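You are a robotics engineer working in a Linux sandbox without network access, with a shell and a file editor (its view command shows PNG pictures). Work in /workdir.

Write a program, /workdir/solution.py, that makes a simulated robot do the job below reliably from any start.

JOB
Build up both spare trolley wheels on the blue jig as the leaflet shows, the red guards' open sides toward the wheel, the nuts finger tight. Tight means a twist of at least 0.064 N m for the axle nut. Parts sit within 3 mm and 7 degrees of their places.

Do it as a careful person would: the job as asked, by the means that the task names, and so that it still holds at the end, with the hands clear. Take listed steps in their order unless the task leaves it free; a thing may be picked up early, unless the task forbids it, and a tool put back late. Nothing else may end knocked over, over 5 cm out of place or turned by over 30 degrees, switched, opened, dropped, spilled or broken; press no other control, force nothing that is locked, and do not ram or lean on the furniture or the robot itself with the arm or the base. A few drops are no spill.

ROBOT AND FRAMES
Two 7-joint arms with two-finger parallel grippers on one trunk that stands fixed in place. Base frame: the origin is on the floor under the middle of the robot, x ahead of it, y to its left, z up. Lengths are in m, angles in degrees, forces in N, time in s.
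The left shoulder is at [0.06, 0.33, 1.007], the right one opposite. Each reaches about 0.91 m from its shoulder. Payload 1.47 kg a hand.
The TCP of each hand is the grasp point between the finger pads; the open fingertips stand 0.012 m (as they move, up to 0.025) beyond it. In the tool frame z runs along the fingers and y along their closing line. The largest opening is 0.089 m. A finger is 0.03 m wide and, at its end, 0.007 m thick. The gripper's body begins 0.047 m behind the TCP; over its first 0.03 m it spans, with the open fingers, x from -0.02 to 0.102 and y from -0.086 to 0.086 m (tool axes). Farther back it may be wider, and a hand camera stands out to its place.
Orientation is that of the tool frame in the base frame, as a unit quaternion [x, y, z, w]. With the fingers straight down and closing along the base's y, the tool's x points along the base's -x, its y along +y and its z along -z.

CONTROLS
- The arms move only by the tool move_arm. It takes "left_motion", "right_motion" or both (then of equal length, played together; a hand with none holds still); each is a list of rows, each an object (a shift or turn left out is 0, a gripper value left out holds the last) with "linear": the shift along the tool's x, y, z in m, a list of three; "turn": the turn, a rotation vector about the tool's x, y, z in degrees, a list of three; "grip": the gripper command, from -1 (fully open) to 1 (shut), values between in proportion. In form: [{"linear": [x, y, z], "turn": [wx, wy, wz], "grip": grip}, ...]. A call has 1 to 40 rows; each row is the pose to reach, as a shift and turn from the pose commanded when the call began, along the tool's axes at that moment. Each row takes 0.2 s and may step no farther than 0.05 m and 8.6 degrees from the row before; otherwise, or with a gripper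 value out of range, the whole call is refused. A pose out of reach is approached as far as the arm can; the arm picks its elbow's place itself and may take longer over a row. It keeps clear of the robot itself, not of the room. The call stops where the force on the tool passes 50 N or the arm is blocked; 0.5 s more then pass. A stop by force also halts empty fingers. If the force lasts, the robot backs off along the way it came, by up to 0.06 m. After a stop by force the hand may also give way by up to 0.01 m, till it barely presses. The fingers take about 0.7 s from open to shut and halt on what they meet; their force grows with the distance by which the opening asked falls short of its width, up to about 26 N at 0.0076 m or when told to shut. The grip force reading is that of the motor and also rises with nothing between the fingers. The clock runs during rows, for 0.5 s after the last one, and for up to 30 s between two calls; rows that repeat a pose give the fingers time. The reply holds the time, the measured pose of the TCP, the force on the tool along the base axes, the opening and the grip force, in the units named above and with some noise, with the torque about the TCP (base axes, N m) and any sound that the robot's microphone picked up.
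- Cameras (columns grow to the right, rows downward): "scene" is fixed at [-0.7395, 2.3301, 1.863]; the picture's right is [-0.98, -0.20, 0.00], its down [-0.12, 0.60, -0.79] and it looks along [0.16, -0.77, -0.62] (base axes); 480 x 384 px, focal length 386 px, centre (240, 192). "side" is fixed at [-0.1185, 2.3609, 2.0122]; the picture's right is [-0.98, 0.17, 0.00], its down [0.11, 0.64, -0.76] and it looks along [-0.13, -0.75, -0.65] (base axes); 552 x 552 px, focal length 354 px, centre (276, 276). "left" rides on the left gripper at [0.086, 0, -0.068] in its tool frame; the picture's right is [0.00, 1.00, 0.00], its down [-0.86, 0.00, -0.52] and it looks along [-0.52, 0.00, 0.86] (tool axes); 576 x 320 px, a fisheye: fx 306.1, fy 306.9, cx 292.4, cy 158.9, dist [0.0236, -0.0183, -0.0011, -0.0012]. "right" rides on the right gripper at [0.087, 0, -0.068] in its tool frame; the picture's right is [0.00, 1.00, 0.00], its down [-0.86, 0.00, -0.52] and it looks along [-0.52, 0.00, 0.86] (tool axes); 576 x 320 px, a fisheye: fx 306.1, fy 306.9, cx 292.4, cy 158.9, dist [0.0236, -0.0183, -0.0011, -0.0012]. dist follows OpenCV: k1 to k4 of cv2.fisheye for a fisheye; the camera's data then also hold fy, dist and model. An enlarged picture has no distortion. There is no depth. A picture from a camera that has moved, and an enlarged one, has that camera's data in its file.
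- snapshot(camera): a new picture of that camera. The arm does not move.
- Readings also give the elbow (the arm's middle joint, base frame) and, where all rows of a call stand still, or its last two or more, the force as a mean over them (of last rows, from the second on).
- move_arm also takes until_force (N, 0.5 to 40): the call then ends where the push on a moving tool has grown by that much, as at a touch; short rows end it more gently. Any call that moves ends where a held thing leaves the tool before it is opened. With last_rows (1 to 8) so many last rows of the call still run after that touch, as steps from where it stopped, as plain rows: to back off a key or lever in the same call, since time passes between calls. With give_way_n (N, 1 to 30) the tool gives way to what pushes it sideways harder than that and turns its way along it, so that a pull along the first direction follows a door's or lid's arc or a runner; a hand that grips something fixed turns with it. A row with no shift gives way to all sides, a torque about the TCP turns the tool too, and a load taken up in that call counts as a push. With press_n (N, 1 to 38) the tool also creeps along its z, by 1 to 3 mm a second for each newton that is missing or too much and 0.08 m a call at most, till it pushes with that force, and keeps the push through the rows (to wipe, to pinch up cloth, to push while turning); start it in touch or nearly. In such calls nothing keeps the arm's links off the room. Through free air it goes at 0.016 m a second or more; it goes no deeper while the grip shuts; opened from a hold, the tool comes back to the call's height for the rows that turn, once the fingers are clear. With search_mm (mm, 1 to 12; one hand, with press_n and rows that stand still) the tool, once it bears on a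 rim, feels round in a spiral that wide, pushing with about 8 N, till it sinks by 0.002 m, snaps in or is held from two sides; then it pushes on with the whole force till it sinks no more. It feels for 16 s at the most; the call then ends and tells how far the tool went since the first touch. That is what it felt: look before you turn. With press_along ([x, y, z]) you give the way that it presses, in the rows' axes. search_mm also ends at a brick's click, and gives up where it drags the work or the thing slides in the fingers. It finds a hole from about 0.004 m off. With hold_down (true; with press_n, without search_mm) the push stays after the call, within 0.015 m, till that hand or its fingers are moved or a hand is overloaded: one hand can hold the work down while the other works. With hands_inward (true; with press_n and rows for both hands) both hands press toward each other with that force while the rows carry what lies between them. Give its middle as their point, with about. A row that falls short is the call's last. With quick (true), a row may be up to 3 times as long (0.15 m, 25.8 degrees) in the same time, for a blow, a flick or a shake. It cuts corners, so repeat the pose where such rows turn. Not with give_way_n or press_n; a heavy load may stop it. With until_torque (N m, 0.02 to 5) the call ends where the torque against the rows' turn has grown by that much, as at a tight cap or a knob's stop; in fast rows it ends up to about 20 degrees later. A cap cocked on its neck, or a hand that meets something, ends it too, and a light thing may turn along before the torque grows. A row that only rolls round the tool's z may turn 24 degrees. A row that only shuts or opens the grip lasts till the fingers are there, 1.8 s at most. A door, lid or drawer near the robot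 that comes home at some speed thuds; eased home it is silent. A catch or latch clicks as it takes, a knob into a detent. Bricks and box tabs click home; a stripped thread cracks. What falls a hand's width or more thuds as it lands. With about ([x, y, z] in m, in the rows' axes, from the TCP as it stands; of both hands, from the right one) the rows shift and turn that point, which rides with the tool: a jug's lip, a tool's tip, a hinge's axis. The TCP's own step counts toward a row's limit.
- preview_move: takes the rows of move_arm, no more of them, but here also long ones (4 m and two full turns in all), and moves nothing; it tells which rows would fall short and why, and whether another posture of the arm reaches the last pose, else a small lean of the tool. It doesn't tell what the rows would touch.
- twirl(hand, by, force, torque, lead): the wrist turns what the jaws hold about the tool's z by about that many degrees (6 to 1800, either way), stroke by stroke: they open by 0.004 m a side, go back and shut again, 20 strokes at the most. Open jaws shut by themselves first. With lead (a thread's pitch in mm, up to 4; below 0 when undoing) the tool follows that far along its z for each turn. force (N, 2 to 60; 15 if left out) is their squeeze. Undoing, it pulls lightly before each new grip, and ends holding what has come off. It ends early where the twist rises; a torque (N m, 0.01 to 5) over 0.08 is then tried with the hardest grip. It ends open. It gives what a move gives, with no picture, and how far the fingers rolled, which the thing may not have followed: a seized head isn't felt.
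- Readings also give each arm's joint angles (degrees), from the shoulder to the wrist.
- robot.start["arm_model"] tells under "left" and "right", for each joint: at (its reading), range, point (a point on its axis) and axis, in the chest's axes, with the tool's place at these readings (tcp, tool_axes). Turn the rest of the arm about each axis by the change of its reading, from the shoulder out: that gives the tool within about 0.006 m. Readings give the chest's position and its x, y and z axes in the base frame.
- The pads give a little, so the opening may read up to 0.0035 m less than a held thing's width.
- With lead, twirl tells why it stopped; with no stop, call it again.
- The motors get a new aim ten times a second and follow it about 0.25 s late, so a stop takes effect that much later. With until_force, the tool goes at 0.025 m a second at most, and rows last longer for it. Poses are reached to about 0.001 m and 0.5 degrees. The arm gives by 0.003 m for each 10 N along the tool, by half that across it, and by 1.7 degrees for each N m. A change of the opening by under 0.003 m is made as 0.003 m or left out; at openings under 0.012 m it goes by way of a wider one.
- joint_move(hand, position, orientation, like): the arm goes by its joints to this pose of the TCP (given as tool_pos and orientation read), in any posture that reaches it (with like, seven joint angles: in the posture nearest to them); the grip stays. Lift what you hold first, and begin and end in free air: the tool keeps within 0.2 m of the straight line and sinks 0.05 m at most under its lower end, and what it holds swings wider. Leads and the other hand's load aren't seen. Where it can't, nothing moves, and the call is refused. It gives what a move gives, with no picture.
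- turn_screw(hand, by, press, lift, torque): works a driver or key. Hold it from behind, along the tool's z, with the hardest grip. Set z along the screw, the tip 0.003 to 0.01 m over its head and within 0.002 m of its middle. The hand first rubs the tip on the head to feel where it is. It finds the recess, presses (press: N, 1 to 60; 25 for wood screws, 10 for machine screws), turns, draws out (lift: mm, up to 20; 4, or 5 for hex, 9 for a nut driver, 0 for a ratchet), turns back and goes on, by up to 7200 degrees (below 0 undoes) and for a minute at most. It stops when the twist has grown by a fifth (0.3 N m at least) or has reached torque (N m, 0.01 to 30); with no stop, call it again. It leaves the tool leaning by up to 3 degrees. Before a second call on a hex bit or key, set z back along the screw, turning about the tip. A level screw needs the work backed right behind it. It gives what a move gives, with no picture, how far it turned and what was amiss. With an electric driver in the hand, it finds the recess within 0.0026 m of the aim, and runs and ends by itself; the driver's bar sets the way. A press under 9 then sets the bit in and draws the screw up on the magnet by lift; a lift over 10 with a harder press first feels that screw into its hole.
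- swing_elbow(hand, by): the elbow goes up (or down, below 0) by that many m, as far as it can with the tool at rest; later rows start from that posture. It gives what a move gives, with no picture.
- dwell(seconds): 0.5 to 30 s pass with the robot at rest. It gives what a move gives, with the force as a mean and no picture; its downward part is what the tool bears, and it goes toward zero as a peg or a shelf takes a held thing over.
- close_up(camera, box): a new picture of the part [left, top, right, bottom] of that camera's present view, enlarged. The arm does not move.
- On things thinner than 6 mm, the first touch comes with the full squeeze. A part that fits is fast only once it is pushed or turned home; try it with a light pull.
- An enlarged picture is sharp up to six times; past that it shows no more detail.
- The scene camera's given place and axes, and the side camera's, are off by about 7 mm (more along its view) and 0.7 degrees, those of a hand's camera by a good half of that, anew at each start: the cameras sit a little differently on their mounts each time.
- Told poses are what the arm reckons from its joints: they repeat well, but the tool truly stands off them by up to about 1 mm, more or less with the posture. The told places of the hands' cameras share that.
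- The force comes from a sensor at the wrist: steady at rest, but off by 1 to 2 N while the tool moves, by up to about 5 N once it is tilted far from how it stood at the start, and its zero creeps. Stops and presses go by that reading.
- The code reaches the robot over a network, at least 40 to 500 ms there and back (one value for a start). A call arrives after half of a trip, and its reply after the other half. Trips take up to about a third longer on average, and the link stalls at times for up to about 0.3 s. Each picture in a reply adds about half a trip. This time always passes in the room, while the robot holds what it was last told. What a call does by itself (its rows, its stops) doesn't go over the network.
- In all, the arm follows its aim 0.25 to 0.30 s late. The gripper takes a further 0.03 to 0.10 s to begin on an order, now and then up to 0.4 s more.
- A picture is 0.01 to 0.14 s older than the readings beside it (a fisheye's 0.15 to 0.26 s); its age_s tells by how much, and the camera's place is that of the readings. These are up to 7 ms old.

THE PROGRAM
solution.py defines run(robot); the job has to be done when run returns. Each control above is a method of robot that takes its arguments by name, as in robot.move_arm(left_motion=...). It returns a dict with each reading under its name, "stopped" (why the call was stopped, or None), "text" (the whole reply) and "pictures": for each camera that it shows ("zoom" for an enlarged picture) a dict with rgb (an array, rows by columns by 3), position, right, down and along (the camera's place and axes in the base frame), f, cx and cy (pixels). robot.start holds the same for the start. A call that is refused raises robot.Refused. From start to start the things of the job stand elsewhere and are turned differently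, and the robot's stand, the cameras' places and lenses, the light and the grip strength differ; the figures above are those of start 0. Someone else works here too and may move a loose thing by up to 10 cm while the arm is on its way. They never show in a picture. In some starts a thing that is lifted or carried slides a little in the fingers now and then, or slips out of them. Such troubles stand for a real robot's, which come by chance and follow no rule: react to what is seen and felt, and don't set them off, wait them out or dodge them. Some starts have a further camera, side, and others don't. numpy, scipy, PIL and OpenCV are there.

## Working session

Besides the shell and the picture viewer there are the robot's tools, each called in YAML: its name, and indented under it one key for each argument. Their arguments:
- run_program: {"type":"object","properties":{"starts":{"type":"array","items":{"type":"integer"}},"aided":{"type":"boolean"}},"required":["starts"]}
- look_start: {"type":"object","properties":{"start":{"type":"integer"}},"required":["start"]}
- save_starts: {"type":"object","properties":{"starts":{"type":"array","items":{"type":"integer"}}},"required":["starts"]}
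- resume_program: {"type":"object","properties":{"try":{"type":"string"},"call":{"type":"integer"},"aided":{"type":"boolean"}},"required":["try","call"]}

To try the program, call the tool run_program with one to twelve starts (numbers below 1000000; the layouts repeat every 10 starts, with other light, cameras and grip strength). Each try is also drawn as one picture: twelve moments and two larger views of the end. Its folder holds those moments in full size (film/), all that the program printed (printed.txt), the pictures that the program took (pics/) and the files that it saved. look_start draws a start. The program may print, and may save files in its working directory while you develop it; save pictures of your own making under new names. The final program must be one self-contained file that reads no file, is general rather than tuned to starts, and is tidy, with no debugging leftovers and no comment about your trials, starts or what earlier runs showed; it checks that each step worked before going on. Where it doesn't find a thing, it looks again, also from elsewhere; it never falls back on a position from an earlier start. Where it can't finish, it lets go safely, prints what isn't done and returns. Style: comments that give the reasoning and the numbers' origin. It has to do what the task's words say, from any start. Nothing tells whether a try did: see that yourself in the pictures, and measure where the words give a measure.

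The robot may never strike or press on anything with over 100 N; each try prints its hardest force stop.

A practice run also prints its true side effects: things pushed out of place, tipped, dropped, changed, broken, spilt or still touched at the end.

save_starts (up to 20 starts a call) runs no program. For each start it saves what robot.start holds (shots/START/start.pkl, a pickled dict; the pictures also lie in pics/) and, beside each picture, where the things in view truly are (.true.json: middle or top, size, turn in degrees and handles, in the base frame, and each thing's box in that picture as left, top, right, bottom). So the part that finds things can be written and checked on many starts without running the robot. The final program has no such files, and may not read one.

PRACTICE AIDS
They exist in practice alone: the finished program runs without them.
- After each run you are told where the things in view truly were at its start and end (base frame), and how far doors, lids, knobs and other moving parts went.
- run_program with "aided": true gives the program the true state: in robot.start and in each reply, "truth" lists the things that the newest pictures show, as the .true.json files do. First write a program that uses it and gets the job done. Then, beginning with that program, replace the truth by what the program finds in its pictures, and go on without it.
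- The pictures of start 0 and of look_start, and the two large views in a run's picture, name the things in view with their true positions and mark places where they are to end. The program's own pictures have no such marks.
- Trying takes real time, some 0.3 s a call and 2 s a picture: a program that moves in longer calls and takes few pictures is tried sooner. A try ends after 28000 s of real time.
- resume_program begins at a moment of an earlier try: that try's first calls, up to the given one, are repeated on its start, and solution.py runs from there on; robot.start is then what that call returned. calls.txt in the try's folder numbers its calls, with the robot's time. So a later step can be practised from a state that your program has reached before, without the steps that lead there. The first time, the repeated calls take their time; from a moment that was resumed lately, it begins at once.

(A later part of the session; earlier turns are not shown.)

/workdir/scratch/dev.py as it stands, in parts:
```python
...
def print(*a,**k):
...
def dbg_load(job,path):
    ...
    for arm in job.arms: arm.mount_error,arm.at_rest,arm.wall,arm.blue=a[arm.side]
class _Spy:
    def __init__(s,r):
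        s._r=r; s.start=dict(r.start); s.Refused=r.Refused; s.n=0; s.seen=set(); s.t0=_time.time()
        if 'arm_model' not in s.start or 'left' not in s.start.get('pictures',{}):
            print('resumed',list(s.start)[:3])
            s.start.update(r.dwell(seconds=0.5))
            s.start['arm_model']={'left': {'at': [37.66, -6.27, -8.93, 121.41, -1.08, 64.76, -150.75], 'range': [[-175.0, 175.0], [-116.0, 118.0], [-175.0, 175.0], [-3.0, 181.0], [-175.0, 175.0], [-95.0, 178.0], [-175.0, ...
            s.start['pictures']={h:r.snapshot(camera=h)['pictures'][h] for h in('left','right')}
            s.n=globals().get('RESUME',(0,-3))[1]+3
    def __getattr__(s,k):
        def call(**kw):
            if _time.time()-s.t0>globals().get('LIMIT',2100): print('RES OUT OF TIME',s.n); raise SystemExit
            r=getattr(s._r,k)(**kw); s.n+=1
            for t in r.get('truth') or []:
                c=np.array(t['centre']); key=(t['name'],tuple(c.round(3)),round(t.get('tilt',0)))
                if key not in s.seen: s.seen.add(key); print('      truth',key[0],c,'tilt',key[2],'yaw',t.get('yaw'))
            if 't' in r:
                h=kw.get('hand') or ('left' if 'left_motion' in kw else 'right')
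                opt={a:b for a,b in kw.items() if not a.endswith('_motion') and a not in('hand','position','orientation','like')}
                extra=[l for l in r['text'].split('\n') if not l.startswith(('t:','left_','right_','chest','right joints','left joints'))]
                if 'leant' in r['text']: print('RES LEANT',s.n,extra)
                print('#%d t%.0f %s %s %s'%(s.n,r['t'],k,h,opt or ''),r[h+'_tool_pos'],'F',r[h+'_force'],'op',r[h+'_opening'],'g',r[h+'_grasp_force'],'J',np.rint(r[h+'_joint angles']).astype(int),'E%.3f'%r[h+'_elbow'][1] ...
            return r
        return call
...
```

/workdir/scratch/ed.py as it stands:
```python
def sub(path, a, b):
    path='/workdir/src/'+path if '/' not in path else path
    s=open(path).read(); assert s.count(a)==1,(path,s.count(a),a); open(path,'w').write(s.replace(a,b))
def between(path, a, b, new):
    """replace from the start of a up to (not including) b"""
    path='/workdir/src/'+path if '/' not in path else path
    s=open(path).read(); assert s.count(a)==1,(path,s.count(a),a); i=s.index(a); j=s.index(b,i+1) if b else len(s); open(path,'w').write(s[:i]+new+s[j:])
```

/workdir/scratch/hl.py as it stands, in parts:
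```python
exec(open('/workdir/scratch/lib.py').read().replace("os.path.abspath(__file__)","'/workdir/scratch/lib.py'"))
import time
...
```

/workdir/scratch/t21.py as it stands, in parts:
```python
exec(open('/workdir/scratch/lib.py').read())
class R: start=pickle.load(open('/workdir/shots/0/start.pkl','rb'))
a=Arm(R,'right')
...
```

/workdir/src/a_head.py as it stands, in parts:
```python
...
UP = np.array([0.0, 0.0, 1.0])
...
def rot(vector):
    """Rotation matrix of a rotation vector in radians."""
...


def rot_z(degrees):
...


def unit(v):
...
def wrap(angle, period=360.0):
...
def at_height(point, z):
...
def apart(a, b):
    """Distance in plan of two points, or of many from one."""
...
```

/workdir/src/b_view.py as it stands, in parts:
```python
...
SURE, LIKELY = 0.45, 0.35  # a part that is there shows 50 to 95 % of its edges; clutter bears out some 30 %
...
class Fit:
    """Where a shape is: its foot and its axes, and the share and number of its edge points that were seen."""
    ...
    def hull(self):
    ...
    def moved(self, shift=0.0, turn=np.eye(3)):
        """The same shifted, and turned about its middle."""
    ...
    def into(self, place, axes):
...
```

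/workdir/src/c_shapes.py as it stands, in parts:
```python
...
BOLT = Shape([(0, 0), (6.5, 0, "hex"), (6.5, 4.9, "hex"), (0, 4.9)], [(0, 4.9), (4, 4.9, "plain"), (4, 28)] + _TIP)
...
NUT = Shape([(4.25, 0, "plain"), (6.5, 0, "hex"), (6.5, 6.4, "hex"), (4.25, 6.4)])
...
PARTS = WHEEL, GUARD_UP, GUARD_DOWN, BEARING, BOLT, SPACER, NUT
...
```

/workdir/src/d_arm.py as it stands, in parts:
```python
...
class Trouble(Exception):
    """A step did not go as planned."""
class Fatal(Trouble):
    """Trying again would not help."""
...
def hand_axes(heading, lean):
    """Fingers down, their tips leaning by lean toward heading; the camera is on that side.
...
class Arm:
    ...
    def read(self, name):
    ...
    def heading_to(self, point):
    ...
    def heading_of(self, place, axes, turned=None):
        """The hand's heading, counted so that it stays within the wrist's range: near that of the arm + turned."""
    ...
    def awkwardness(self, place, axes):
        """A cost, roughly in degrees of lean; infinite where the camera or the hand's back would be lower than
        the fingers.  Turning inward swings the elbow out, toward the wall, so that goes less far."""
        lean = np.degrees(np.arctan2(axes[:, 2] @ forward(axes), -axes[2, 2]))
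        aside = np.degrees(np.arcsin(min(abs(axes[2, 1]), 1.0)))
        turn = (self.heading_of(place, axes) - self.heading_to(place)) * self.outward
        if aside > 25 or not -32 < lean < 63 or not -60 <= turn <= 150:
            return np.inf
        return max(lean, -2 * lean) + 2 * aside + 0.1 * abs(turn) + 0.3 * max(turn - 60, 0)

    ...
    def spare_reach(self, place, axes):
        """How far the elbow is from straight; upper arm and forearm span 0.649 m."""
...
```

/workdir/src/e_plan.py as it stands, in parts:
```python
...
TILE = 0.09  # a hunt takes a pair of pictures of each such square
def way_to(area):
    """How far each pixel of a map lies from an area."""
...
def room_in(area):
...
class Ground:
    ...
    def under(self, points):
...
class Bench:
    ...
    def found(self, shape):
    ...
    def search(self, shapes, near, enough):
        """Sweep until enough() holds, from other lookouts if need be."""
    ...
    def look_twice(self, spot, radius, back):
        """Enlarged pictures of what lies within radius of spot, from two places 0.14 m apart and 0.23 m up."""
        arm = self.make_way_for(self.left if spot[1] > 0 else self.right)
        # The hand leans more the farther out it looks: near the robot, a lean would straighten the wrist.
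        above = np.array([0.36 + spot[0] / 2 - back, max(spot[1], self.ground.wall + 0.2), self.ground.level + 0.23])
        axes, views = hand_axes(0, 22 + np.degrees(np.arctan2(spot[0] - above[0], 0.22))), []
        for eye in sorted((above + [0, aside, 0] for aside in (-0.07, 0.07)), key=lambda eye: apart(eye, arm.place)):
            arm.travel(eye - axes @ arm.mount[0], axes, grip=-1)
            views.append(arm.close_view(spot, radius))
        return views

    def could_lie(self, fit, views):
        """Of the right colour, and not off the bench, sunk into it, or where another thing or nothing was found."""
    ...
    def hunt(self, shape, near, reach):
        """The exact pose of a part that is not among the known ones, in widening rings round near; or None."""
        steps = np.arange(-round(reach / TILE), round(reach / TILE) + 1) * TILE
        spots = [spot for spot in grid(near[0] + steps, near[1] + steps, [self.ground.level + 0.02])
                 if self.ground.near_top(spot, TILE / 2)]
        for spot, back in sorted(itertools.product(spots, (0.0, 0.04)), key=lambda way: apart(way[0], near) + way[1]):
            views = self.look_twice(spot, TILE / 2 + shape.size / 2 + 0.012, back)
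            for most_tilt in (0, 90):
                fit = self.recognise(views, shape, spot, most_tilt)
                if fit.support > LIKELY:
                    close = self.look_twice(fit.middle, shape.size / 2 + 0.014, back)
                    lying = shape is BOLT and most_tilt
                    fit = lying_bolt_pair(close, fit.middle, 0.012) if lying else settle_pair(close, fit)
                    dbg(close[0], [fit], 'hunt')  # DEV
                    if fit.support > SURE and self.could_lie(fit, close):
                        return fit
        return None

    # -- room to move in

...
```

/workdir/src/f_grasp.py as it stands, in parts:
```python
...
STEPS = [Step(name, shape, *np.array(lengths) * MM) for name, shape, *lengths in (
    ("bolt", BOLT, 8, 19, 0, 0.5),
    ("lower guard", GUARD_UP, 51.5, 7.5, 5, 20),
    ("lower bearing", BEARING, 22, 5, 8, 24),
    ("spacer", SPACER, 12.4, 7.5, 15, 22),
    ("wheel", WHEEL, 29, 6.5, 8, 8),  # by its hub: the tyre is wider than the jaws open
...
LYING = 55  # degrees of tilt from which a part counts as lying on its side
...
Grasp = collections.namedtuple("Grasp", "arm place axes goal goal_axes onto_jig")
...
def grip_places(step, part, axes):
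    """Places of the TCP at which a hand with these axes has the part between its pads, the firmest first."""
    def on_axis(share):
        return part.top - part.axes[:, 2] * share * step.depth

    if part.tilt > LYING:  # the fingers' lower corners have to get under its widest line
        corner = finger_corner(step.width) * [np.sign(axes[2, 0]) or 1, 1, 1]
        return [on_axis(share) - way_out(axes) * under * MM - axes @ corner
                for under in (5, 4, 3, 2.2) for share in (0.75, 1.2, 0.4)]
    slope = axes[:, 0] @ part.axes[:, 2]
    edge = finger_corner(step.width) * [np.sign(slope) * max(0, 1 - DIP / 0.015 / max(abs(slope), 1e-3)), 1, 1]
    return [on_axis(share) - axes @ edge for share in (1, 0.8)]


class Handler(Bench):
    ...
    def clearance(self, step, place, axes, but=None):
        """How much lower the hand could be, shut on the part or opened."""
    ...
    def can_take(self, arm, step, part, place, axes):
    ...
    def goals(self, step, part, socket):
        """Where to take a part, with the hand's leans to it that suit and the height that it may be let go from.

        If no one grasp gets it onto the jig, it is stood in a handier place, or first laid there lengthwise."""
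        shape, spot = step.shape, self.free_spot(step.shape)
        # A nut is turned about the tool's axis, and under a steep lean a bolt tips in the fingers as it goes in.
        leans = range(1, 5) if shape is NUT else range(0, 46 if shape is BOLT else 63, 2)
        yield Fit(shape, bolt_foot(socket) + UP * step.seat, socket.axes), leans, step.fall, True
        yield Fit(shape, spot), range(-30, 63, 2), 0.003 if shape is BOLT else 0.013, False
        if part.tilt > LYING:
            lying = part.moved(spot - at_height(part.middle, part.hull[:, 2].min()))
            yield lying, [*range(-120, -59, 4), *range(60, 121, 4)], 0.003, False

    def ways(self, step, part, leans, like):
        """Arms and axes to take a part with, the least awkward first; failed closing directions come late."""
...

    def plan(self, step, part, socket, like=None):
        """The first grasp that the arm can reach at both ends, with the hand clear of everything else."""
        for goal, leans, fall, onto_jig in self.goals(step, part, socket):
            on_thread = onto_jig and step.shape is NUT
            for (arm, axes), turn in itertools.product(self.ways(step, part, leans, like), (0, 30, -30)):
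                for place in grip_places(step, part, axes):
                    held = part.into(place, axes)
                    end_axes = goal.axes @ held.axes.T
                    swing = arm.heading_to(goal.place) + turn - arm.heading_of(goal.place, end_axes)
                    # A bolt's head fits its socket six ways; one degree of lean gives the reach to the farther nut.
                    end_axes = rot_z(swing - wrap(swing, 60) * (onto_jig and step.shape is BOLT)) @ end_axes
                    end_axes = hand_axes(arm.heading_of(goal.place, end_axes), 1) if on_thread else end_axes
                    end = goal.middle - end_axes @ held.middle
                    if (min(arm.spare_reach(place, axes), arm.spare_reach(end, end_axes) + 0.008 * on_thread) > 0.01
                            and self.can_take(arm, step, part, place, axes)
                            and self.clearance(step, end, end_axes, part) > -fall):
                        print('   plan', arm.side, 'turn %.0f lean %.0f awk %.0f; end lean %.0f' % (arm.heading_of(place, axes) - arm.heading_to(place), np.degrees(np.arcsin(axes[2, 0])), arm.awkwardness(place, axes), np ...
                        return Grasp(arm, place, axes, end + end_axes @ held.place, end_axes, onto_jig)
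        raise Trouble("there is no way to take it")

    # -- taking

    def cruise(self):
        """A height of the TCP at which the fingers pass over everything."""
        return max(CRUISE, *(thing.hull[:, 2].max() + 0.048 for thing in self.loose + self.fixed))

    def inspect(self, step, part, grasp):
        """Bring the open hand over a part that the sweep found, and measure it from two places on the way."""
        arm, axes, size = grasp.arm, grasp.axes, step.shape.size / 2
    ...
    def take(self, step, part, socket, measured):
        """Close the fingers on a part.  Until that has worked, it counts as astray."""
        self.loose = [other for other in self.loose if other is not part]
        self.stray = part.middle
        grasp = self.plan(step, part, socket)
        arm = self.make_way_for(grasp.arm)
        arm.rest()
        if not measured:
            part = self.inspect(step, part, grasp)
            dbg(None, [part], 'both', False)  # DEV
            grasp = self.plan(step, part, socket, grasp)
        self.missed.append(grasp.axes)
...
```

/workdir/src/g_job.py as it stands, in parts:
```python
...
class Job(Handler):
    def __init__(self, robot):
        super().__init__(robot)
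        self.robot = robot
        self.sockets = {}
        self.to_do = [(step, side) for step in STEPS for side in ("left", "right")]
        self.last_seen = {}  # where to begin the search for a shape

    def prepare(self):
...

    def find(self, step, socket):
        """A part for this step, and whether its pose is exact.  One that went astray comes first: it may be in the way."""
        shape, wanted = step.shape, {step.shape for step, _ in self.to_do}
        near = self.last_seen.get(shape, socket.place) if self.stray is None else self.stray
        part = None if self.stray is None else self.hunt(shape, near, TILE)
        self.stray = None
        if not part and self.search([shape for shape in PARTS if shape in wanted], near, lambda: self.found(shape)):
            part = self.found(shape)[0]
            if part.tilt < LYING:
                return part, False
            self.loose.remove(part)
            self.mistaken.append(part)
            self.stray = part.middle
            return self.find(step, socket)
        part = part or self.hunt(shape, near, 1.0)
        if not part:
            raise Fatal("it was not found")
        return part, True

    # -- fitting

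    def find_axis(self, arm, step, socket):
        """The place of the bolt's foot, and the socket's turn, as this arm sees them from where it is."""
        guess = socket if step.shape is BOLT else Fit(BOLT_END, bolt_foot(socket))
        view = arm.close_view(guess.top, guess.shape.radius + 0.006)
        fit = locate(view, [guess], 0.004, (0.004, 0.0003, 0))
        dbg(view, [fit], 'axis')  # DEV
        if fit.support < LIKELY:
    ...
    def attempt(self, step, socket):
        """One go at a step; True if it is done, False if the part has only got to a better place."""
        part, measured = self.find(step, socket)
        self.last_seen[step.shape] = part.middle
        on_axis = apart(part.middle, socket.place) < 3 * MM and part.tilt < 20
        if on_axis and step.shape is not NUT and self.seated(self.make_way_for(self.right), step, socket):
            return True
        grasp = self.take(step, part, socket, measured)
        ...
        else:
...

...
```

```bash
cd /workdir; for r in runs/017_start* runs/019_start54 runs/020_start54 runs/021_start56 runs/022_start50 runs/023_start50 runs/025_start51; do echo $r $(ls -l --time-style=+%T -tr $r/*.jpg $r/log.txt 2>/dev/null| awk '{print $6}' | sed -n '1p;$p') $(tail -1 $r/calls.txt); done; grep -h twirl runs/017_start54/log.txt runs/019_start54/log.txt | sed -E 's/ +/ /g; s/J \[[^]]*\] E-?[0-9.]+//' | cut -c1-220; rm -rf runs/025_start57/pics/[1-9]???_* runs/025_start57/pics/[4-9]??_*; du -sh runs
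```

```text
runs/017_start50 23:27:18 23:41:02 306 555.6 s joint_move
runs/017_start51 23:27:38 00:02:26 573 1153.7 s joint_move
runs/017_start52 23:27:54 23:39:25 241 378.5 s joint_move
runs/017_start53 23:27:20 00:08:27 450 1086.7 s joint_move
runs/017_start54 23:27:34 00:05:32 442 1001.7 s joint_move
runs/017_start55 23:27:17 00:07:32 537 1154.3 s joint_move
runs/017_start56 23:27:18 23:57:42 536 972.1 s joint_move
runs/017_start57 23:27:34 23:37:38 219 317.1 s joint_move
runs/017_start58 23:27:35 00:06:53 508 1002.3 s joint_move
runs/017_start59 23:27:54 23:37:26 205 381.6 s joint_move
runs/019_start54 02:41:03 02:41:03 460 1032.2 s move_arm
runs/020_start54 02:44:38 02:44:38 444 897.6 s close_up
runs/021_start56 03:09:15 03:13:23 102 162.0 s close_up
runs/022_start50 03:18:12 03:41:11 429 834.2 s joint_move
runs/023_start50 04:00:00 04:49:29 526 1507.2 s joint_move
runs/025_start51 05:15:36 06:48:19 503 1434.8 s joint_move
#412 t802 twirl right {'by': 1800, 'force': 15, 'torque': 0.1, 'lead': 1.25} [0.6837, -0.0699, 0.8228] F [0.3, 0.2, 0.7] op 0.0211 g 0.1  fingers rolled: 1070.0 strokes: 7
 twirl ['chest axes: [[1.0, 0.0, 0.0], [0.0, 1.0, 0.0], [0.0, 0.0, 1.0]]', 'fingers rolled: 1070.0', 'strokes: 7']
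#413 t853 twirl right {'by': 1800, 'force': 15, 'torque': 0.1, 'lead': 1.25} [0.6838, -0.07, 0.8199] F [-0.2, 0.1, 0.6] op 0.0205 g 0.1  fingers rolled: 543.0 strokes: 6 stopped: the twist at the wrist rose to the torque
 twirl ['fingers rolled: 543.0', 'strokes: 6', 'stopped: the twist at the wrist rose to the torque asked for']
#434 t944 twirl right {'by': 1800, 'force': 15, 'torque': 0.1, 'lead': 1.25} [0.684, -0.2004, 0.8246] F [-0.2, 0.4, 0.8] op 0.0205 g 0.1  fingers rolled: 1080.0 strokes: 7
 twirl ['chest axes: [[1.0, 0.0, 0.0], [0.0, 1.0, 0.0], [0.0, 0.0, 1.0]]', 'fingers rolled: 1080.0', 'strokes: 7']
#435 t989 twirl right {'by': 1800, 'force': 15, 'torque': 0.1, 'lead': 1.25} [0.6832, -0.1987, 0.8257] F [-0.4, 0.6, 3.9] op 0.0208 g 0.4  fingers rolled: 496.0 strokes: 5 stopped: the twist at the wrist rose to the torq
 twirl ['fingers rolled: 496.0', 'strokes: 5', 'stopped: the twist at the wrist rose to the torque asked for']
#1 t904 twirl right {'by': 300, 'force': 15, 'torque': 0.08, 'lead': 1.25} [0.6844, -0.1995, 0.8278] F [0.0, 0.1, 0.4] op 0.0211 g 0.2  fingers rolled: 300.0 strokes: 3
#7 t968 twirl right {'by': 720, 'force': 15, 'torque': 0.08, 'lead': 0.1} [0.6851, -0.2, 0.8198] F [0.2, 0.1, 1.4] op 0.0198 g 0.1  fingers rolled: 720.0 strokes: 7
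#13 t1021 twirl right {'by': 720, 'force': 15, 'torque': 0.08, 'lead': 0.1} [0.6835, -0.1999, 0.8198] F [-0.3, 0.1, 0.6] op 0.0211 g 0.1  fingers rolled: 588.0 strokes: 6 stopped: the twist at the wrist rose to the torqu
1008M	runs
```

```bash
cd /workdir; python3 - <<'E'
exec(open('/workdir/scratch/ed.py').read())
sub('d_arm.py',"not -32 < lean < 63","not -41 < lean < 63")
sub('f_grasp.py',"yield Fit(shape, spot), range(-30, 63, 2)","yield Fit(shape, spot), range(-40, 63, 2)")
sub('f_grasp.py','''        if part.tilt > LYING:
            lying = part.moved(spot - at_height(part.middle, part.hull[:, 2].min()))
''','''        if part.tilt > LYING:  # to stand it up, the wrist has to be on its top's side: best toward the robot
            turn = rot_z(180 - np.degrees(np.arctan2(part.axes[1, 2], part.axes[0, 2])))
            lying = part.moved(spot - at_height(part.middle, part.hull[:, 2].min()), turn)
''')
between('f_grasp.py','    def plan(self','    # -- taking','''    def end_axes(self, arm, goal, held, turn, onto_jig):
        """The hand's axes that have a held part at its goal, turned by so much from the plainest ones."""
        axes = goal.axes @ held.axes.T
        if goal.tilt > LYING:
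            return rot_z(turn) @ axes
        if onto_jig and held.shape is NUT:  # one degree of lean gives the reach to the farther socket
            return hand_axes(arm.heading_to(goal.place) + turn, 1)
        swing = arm.heading_to(goal.place) + turn - arm.heading_of(goal.place, axes)
        if onto_jig and held.shape is BOLT:  # its head fits the socket six ways
            swing -= wrap(swing, 60)
        return rot_z(swing) @ axes

    def plan(self, step, part, socket, like=None):
        """The first grasp that the arm can reach at both ends, with the hand clear of everything else."""
        for goal, leans, fall, onto_jig in self.goals(step, part, socket):
            spare = 0.002 if onto_jig and step.shape is NUT else 0.01
            for arm, axes in self.ways(step, part, leans, like):
                for place in grip_places(step, part, axes):
                    if arm.spare_reach(place, axes) < 0.01 or not self.can_take(arm, step, part, place, axes):
                        continue
                    held = part.into(place, axes)
                    for turn in (0, 30, -30, 60, -60, 90, -90)[:3 if onto_jig else None]:
                        end_axes = self.end_axes(arm, goal, held, turn, onto_jig)
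                        end = goal.middle - end_axes @ held.middle
                        if (arm.spare_reach(end, end_axes) > spare and arm.awkwardness(end, end_axes) < np.inf
                                and self.clearance(step, end, end_axes, part) > -fall):
                            print('   plan', arm.side, 'turn %.0f lean %.0f awk %.0f; end turn %.0f lean %.0f' % (arm.heading_of(place, axes) - arm.heading_to(place), np.degrees(np.arcsin(axes[2, 0])), arm.awkwardness(place, axes), arm.heading_of(end, end_axes) - arm.heading_to(end), np.degrees(np.arcsin(end_axes[2, 0]))), 'jig' if onto_jig else 'lie' if goal.tilt > LYING else 'stand', (held.place * 1000).round(1))  # DEV
                            return Grasp(arm, place, axes, end + end_axes @ held.place, end_axes, onto_jig)
        raise Trouble("there is no way to take it")

''')
between('g_job.py','    def find(self','    # -- fitting','''    def find(self, step, socket):
        """A part for this step, and whether its pose is exact.  One gone astray comes first: it may be in the way."""
        shape, wanted = step.shape, {step.shape for step, _ in self.to_do}
        if self.stray is not None:
            self.lost[shape], self.stray = self.stray, None
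            if part := self.hunt(shape, self.lost[shape], TILE):
                return part, True
        near = self.lost.get(shape, socket.place)
        while self.search([shape for shape in PARTS if shape in wanted], near, lambda: self.found(shape)):
            rough = self.found(shape)[0]
            self.loose.remove(rough)
            if rough.tilt < LYING:
                return rough, False
            if part := self.hunt(shape, rough.middle, 0):
                return part, True
            self.mistaken.append(rough)
        if part := self.hunt(shape, near, 1.0):
            return part, True
        raise Fatal("it was not found")

''')
sub('g_job.py',"        self.last_seen = {}  # where to begin the search for a shape\n","        self.lost = {}  # where a part of each shape last went astray\n")
sub('g_job.py',"        self.last_seen[step.shape] = part.middle\n","")
sub('f_grasp.py',"        self.loose = [other for other in self.loose if other is not part]\n","")
sub('e_plan.py','''        above = np.array([0.36 + spot[0] / 2 - back, max(''','''        above = np.array([min(0.36 + spot[0] / 2, 0.8) - back, max(''')
sub('e_plan.py','''                    if fit.support > SURE and self.could_lie(fit, close):
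                        return fit
''','''                    if fit.support > SURE and self.could_lie(fit, close):
                        # All but a bolt are alike at both ends, and are best taken with the top toward the robot.
                        away = shape is not BOLT and fit.axes[0, 2] > 0 and fit.tilt > 85
                        return fit.moved(turn=rot(unit(np.cross(fit.axes[:, 2], UP)) * np.pi * away))
''')
sub('/workdir/scratch/dev.py',"_time.time()-s.t0>globals().get('LIMIT',2100)","_time.time()-s.t0>globals().get('LIMIT',7800) or s.n>globals().get('CALLS',950)")
E
cat > scratch/sim.py <<'E'
exec(open('/workdir/scratch/lib.py').read())
import builtins,time,io,contextlib
_src=open('/workdir/scratch/dev.py').read(); _src=_src[:_src.index('class _Spy')]; os.chdir('/tmp'); exec(_src); print=builtins.print
class R:
    start=pickle.load(open('/workdir/shots/0/start.pkl','rb')); n=0
def load(run,call):
    job=Job(R); dbg_load(job,f'/workdir/runs/{run}/state_{call}.pkl'); return job
def posed(shape,c,heading,tilt,spin=0): return Fit(shape,c-UP*shape.height/2).moved(turn=rot_z(heading)@rot([0,np.radians(tilt),0])@rot_z(spin))
def chain(job,step,part,side,show=False):
    out=[]
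    for _ in range(4):
        try:
            with contextlib.redirect_stdout(sys.stdout if show else io.StringIO()): g=job.plan(step,part,job.sockets[side])
        except Trouble: return out+['NONE']
        if g.onto_jig: return out+['jig']
        part=Fit(step.shape,g.goal,g.goal_axes@g.axes.T@part.axes); out.append('lie' if part.tilt>LYING else 'stand')
    return out+['LOOP']
E
cat > scratch/t30.py <<'E'
exec(open('/workdir/scratch/sim.py').read())
job=load('025_start57',140); g=job.ground
job.loose=[p for p in job.loose if p.shape is not BOLT]
print(chain(job,STEPS[0],posed(BOLT,np.array([0.7846,-0.4765,0.7445]),-64,94),'right',True))
rng=np.random.default_rng(0)
for k,hgt,tilt in ((0,0.0052,94),(3,0.0062,90),(7,0.0065,90)):
    step=STEPS[k]; room=room_in(g.top); edge=way_to(ndimage.laplace(g.height)!=0)
    for t in job.loose+job.fixed: room=np.minimum(room,apart(g.points,t.middle)-t.shape.size/2)
    cand=g.points[(room>step.shape.size/2+0.003)&(edge>step.shape.size/2)&(g.points[...,0]<0.86)&(g.points[...,1]<0.25)]
    res=collections.Counter(); t0=time.time(); bad=[]
    for i in range(25):
        c=cand[rng.integers(len(cand))].copy(); c[2]=g.under(c)+hgt; h=rng.uniform(-180,180)
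        if k and abs(h)<90: h+=180
        r=' '.join(chain(job,step,posed(step.shape,c,h,tilt),'right')); res[r]+=1
        if not r.endswith('jig'): bad.append((r,c.round(3),round(h)))
    print(step.name,dict(res),'%.1fs each'%((time.time()-t0)/25),bad,flush=True)
E
timeout 550 python3 scratch/t30.py
```

```text
   plan right turn -53 lean 26 awk 31; end turn -143 lean 26 lie [-30.5   0.   12.6]
   plan right turn 38 lean 54 awk 58; end turn -58 lean -40 stand [ 7.   0.  43.4]
   plan right turn 0 lean -0 awk 0; end turn 14 lean -0 jig [ 0.  -0.  48.2]
['lie', 'stand', 'jig']
bolt {'NONE': 4, 'stand jig': 16, 'lie stand jig': 5} 0.7s each [('NONE', array([0.828, 0.17 , 0.745]), -83), ('NONE', array([ 0.83 , -0.074,  0.745]), 83), ('NONE', array([0.818, 0.194, 0.745]), 67), ('NONE', array([ 0.852, -0.148,  0.745]), 54)]
spacer {'stand jig': 12, 'NONE': 3, 'jig': 7, 'lie stand jig': 3} 0.7s each [('NONE', array([ 0.702, -0.364,  0.756]), 206), ('NONE', array([ 0.73 , -0.344,  0.756]), 141), ('NONE', array([0.83 , 0.106, 0.746]), -97)]
nut {'lie stand jig': 6, 'NONE': 9, 'stand jig': 10} 0.4s each [('NONE', array([0.652, 0.05 , 0.747]), 178), ('NONE', array([0.844, 0.232, 0.747]), 93), ('NONE', array([0.644, 0.222, 0.757]), 191), ('NONE', array([0.84 , 0.07 , 0.747]), 262), ('NONE', array([0.81 , 0.026, 0.747]), -96), ('NONE', array([0.802, 0.086, 0.747]), 96), ('NONE', array([0.704, 0.072, 0.747]), 155), ('NONE', array([ 0.768, -0.036,  0.747]), 264), ('NONE', array([ 0.69 , -0.372,  0.757]), 259)]
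```

```bash
cd /workdir; ls; cat build.sh; wc -l src/*
```

```text
__pycache__
build.sh
pics
runs
scratch
shots
solution.py
src
start0
#!/bin/bash
# ./build.sh -> final; ./build.sh dev -> with logging; ./build.sh scratch/xN.py -> experiment.  Lines ending in "# DEV" are dropped from the final.
cd /workdir
if [ "$1" = dev ]; then cat src/*.py scratch/dev.py > solution.py
elif [ -n "$1" ]; then cat src/*.py $1 scratch/dev.py > solution.py
else cat src/*.py | grep -v '# DEV$' > solution.py; fi
python3 -m py_compile solution.py
   51 src/a_head.py
  389 src/b_view.py
   73 src/c_shapes.py
  370 src/d_arm.py
  254 src/e_plan.py
  245 src/f_grasp.py
  287 src/g_job.py
 1669 total
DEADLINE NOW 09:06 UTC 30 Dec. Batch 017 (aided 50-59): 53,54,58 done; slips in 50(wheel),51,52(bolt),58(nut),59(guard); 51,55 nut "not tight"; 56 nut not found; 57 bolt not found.
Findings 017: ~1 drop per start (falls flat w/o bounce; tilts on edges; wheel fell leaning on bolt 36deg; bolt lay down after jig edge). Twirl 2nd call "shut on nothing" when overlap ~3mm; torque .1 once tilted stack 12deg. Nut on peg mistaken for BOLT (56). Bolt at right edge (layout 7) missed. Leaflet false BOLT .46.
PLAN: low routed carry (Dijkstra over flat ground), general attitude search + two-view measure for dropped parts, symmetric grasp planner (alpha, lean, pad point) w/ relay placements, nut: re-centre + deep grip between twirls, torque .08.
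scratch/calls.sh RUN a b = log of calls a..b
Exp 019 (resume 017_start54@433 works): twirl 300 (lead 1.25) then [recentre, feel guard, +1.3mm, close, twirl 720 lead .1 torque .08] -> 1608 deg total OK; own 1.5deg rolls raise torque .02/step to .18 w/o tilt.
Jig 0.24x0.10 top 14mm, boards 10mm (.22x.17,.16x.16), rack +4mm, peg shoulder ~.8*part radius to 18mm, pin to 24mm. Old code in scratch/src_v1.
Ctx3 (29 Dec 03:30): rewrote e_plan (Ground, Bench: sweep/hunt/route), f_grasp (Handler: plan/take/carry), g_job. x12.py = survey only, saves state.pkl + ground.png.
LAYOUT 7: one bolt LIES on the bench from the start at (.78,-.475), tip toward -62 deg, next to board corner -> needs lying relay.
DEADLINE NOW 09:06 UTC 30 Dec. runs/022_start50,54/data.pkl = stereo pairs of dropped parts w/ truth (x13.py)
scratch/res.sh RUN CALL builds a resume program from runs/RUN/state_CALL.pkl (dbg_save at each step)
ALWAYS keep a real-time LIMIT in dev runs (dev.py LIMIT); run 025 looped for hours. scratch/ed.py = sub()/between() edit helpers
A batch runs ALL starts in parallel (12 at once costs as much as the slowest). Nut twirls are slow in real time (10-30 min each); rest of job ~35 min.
```

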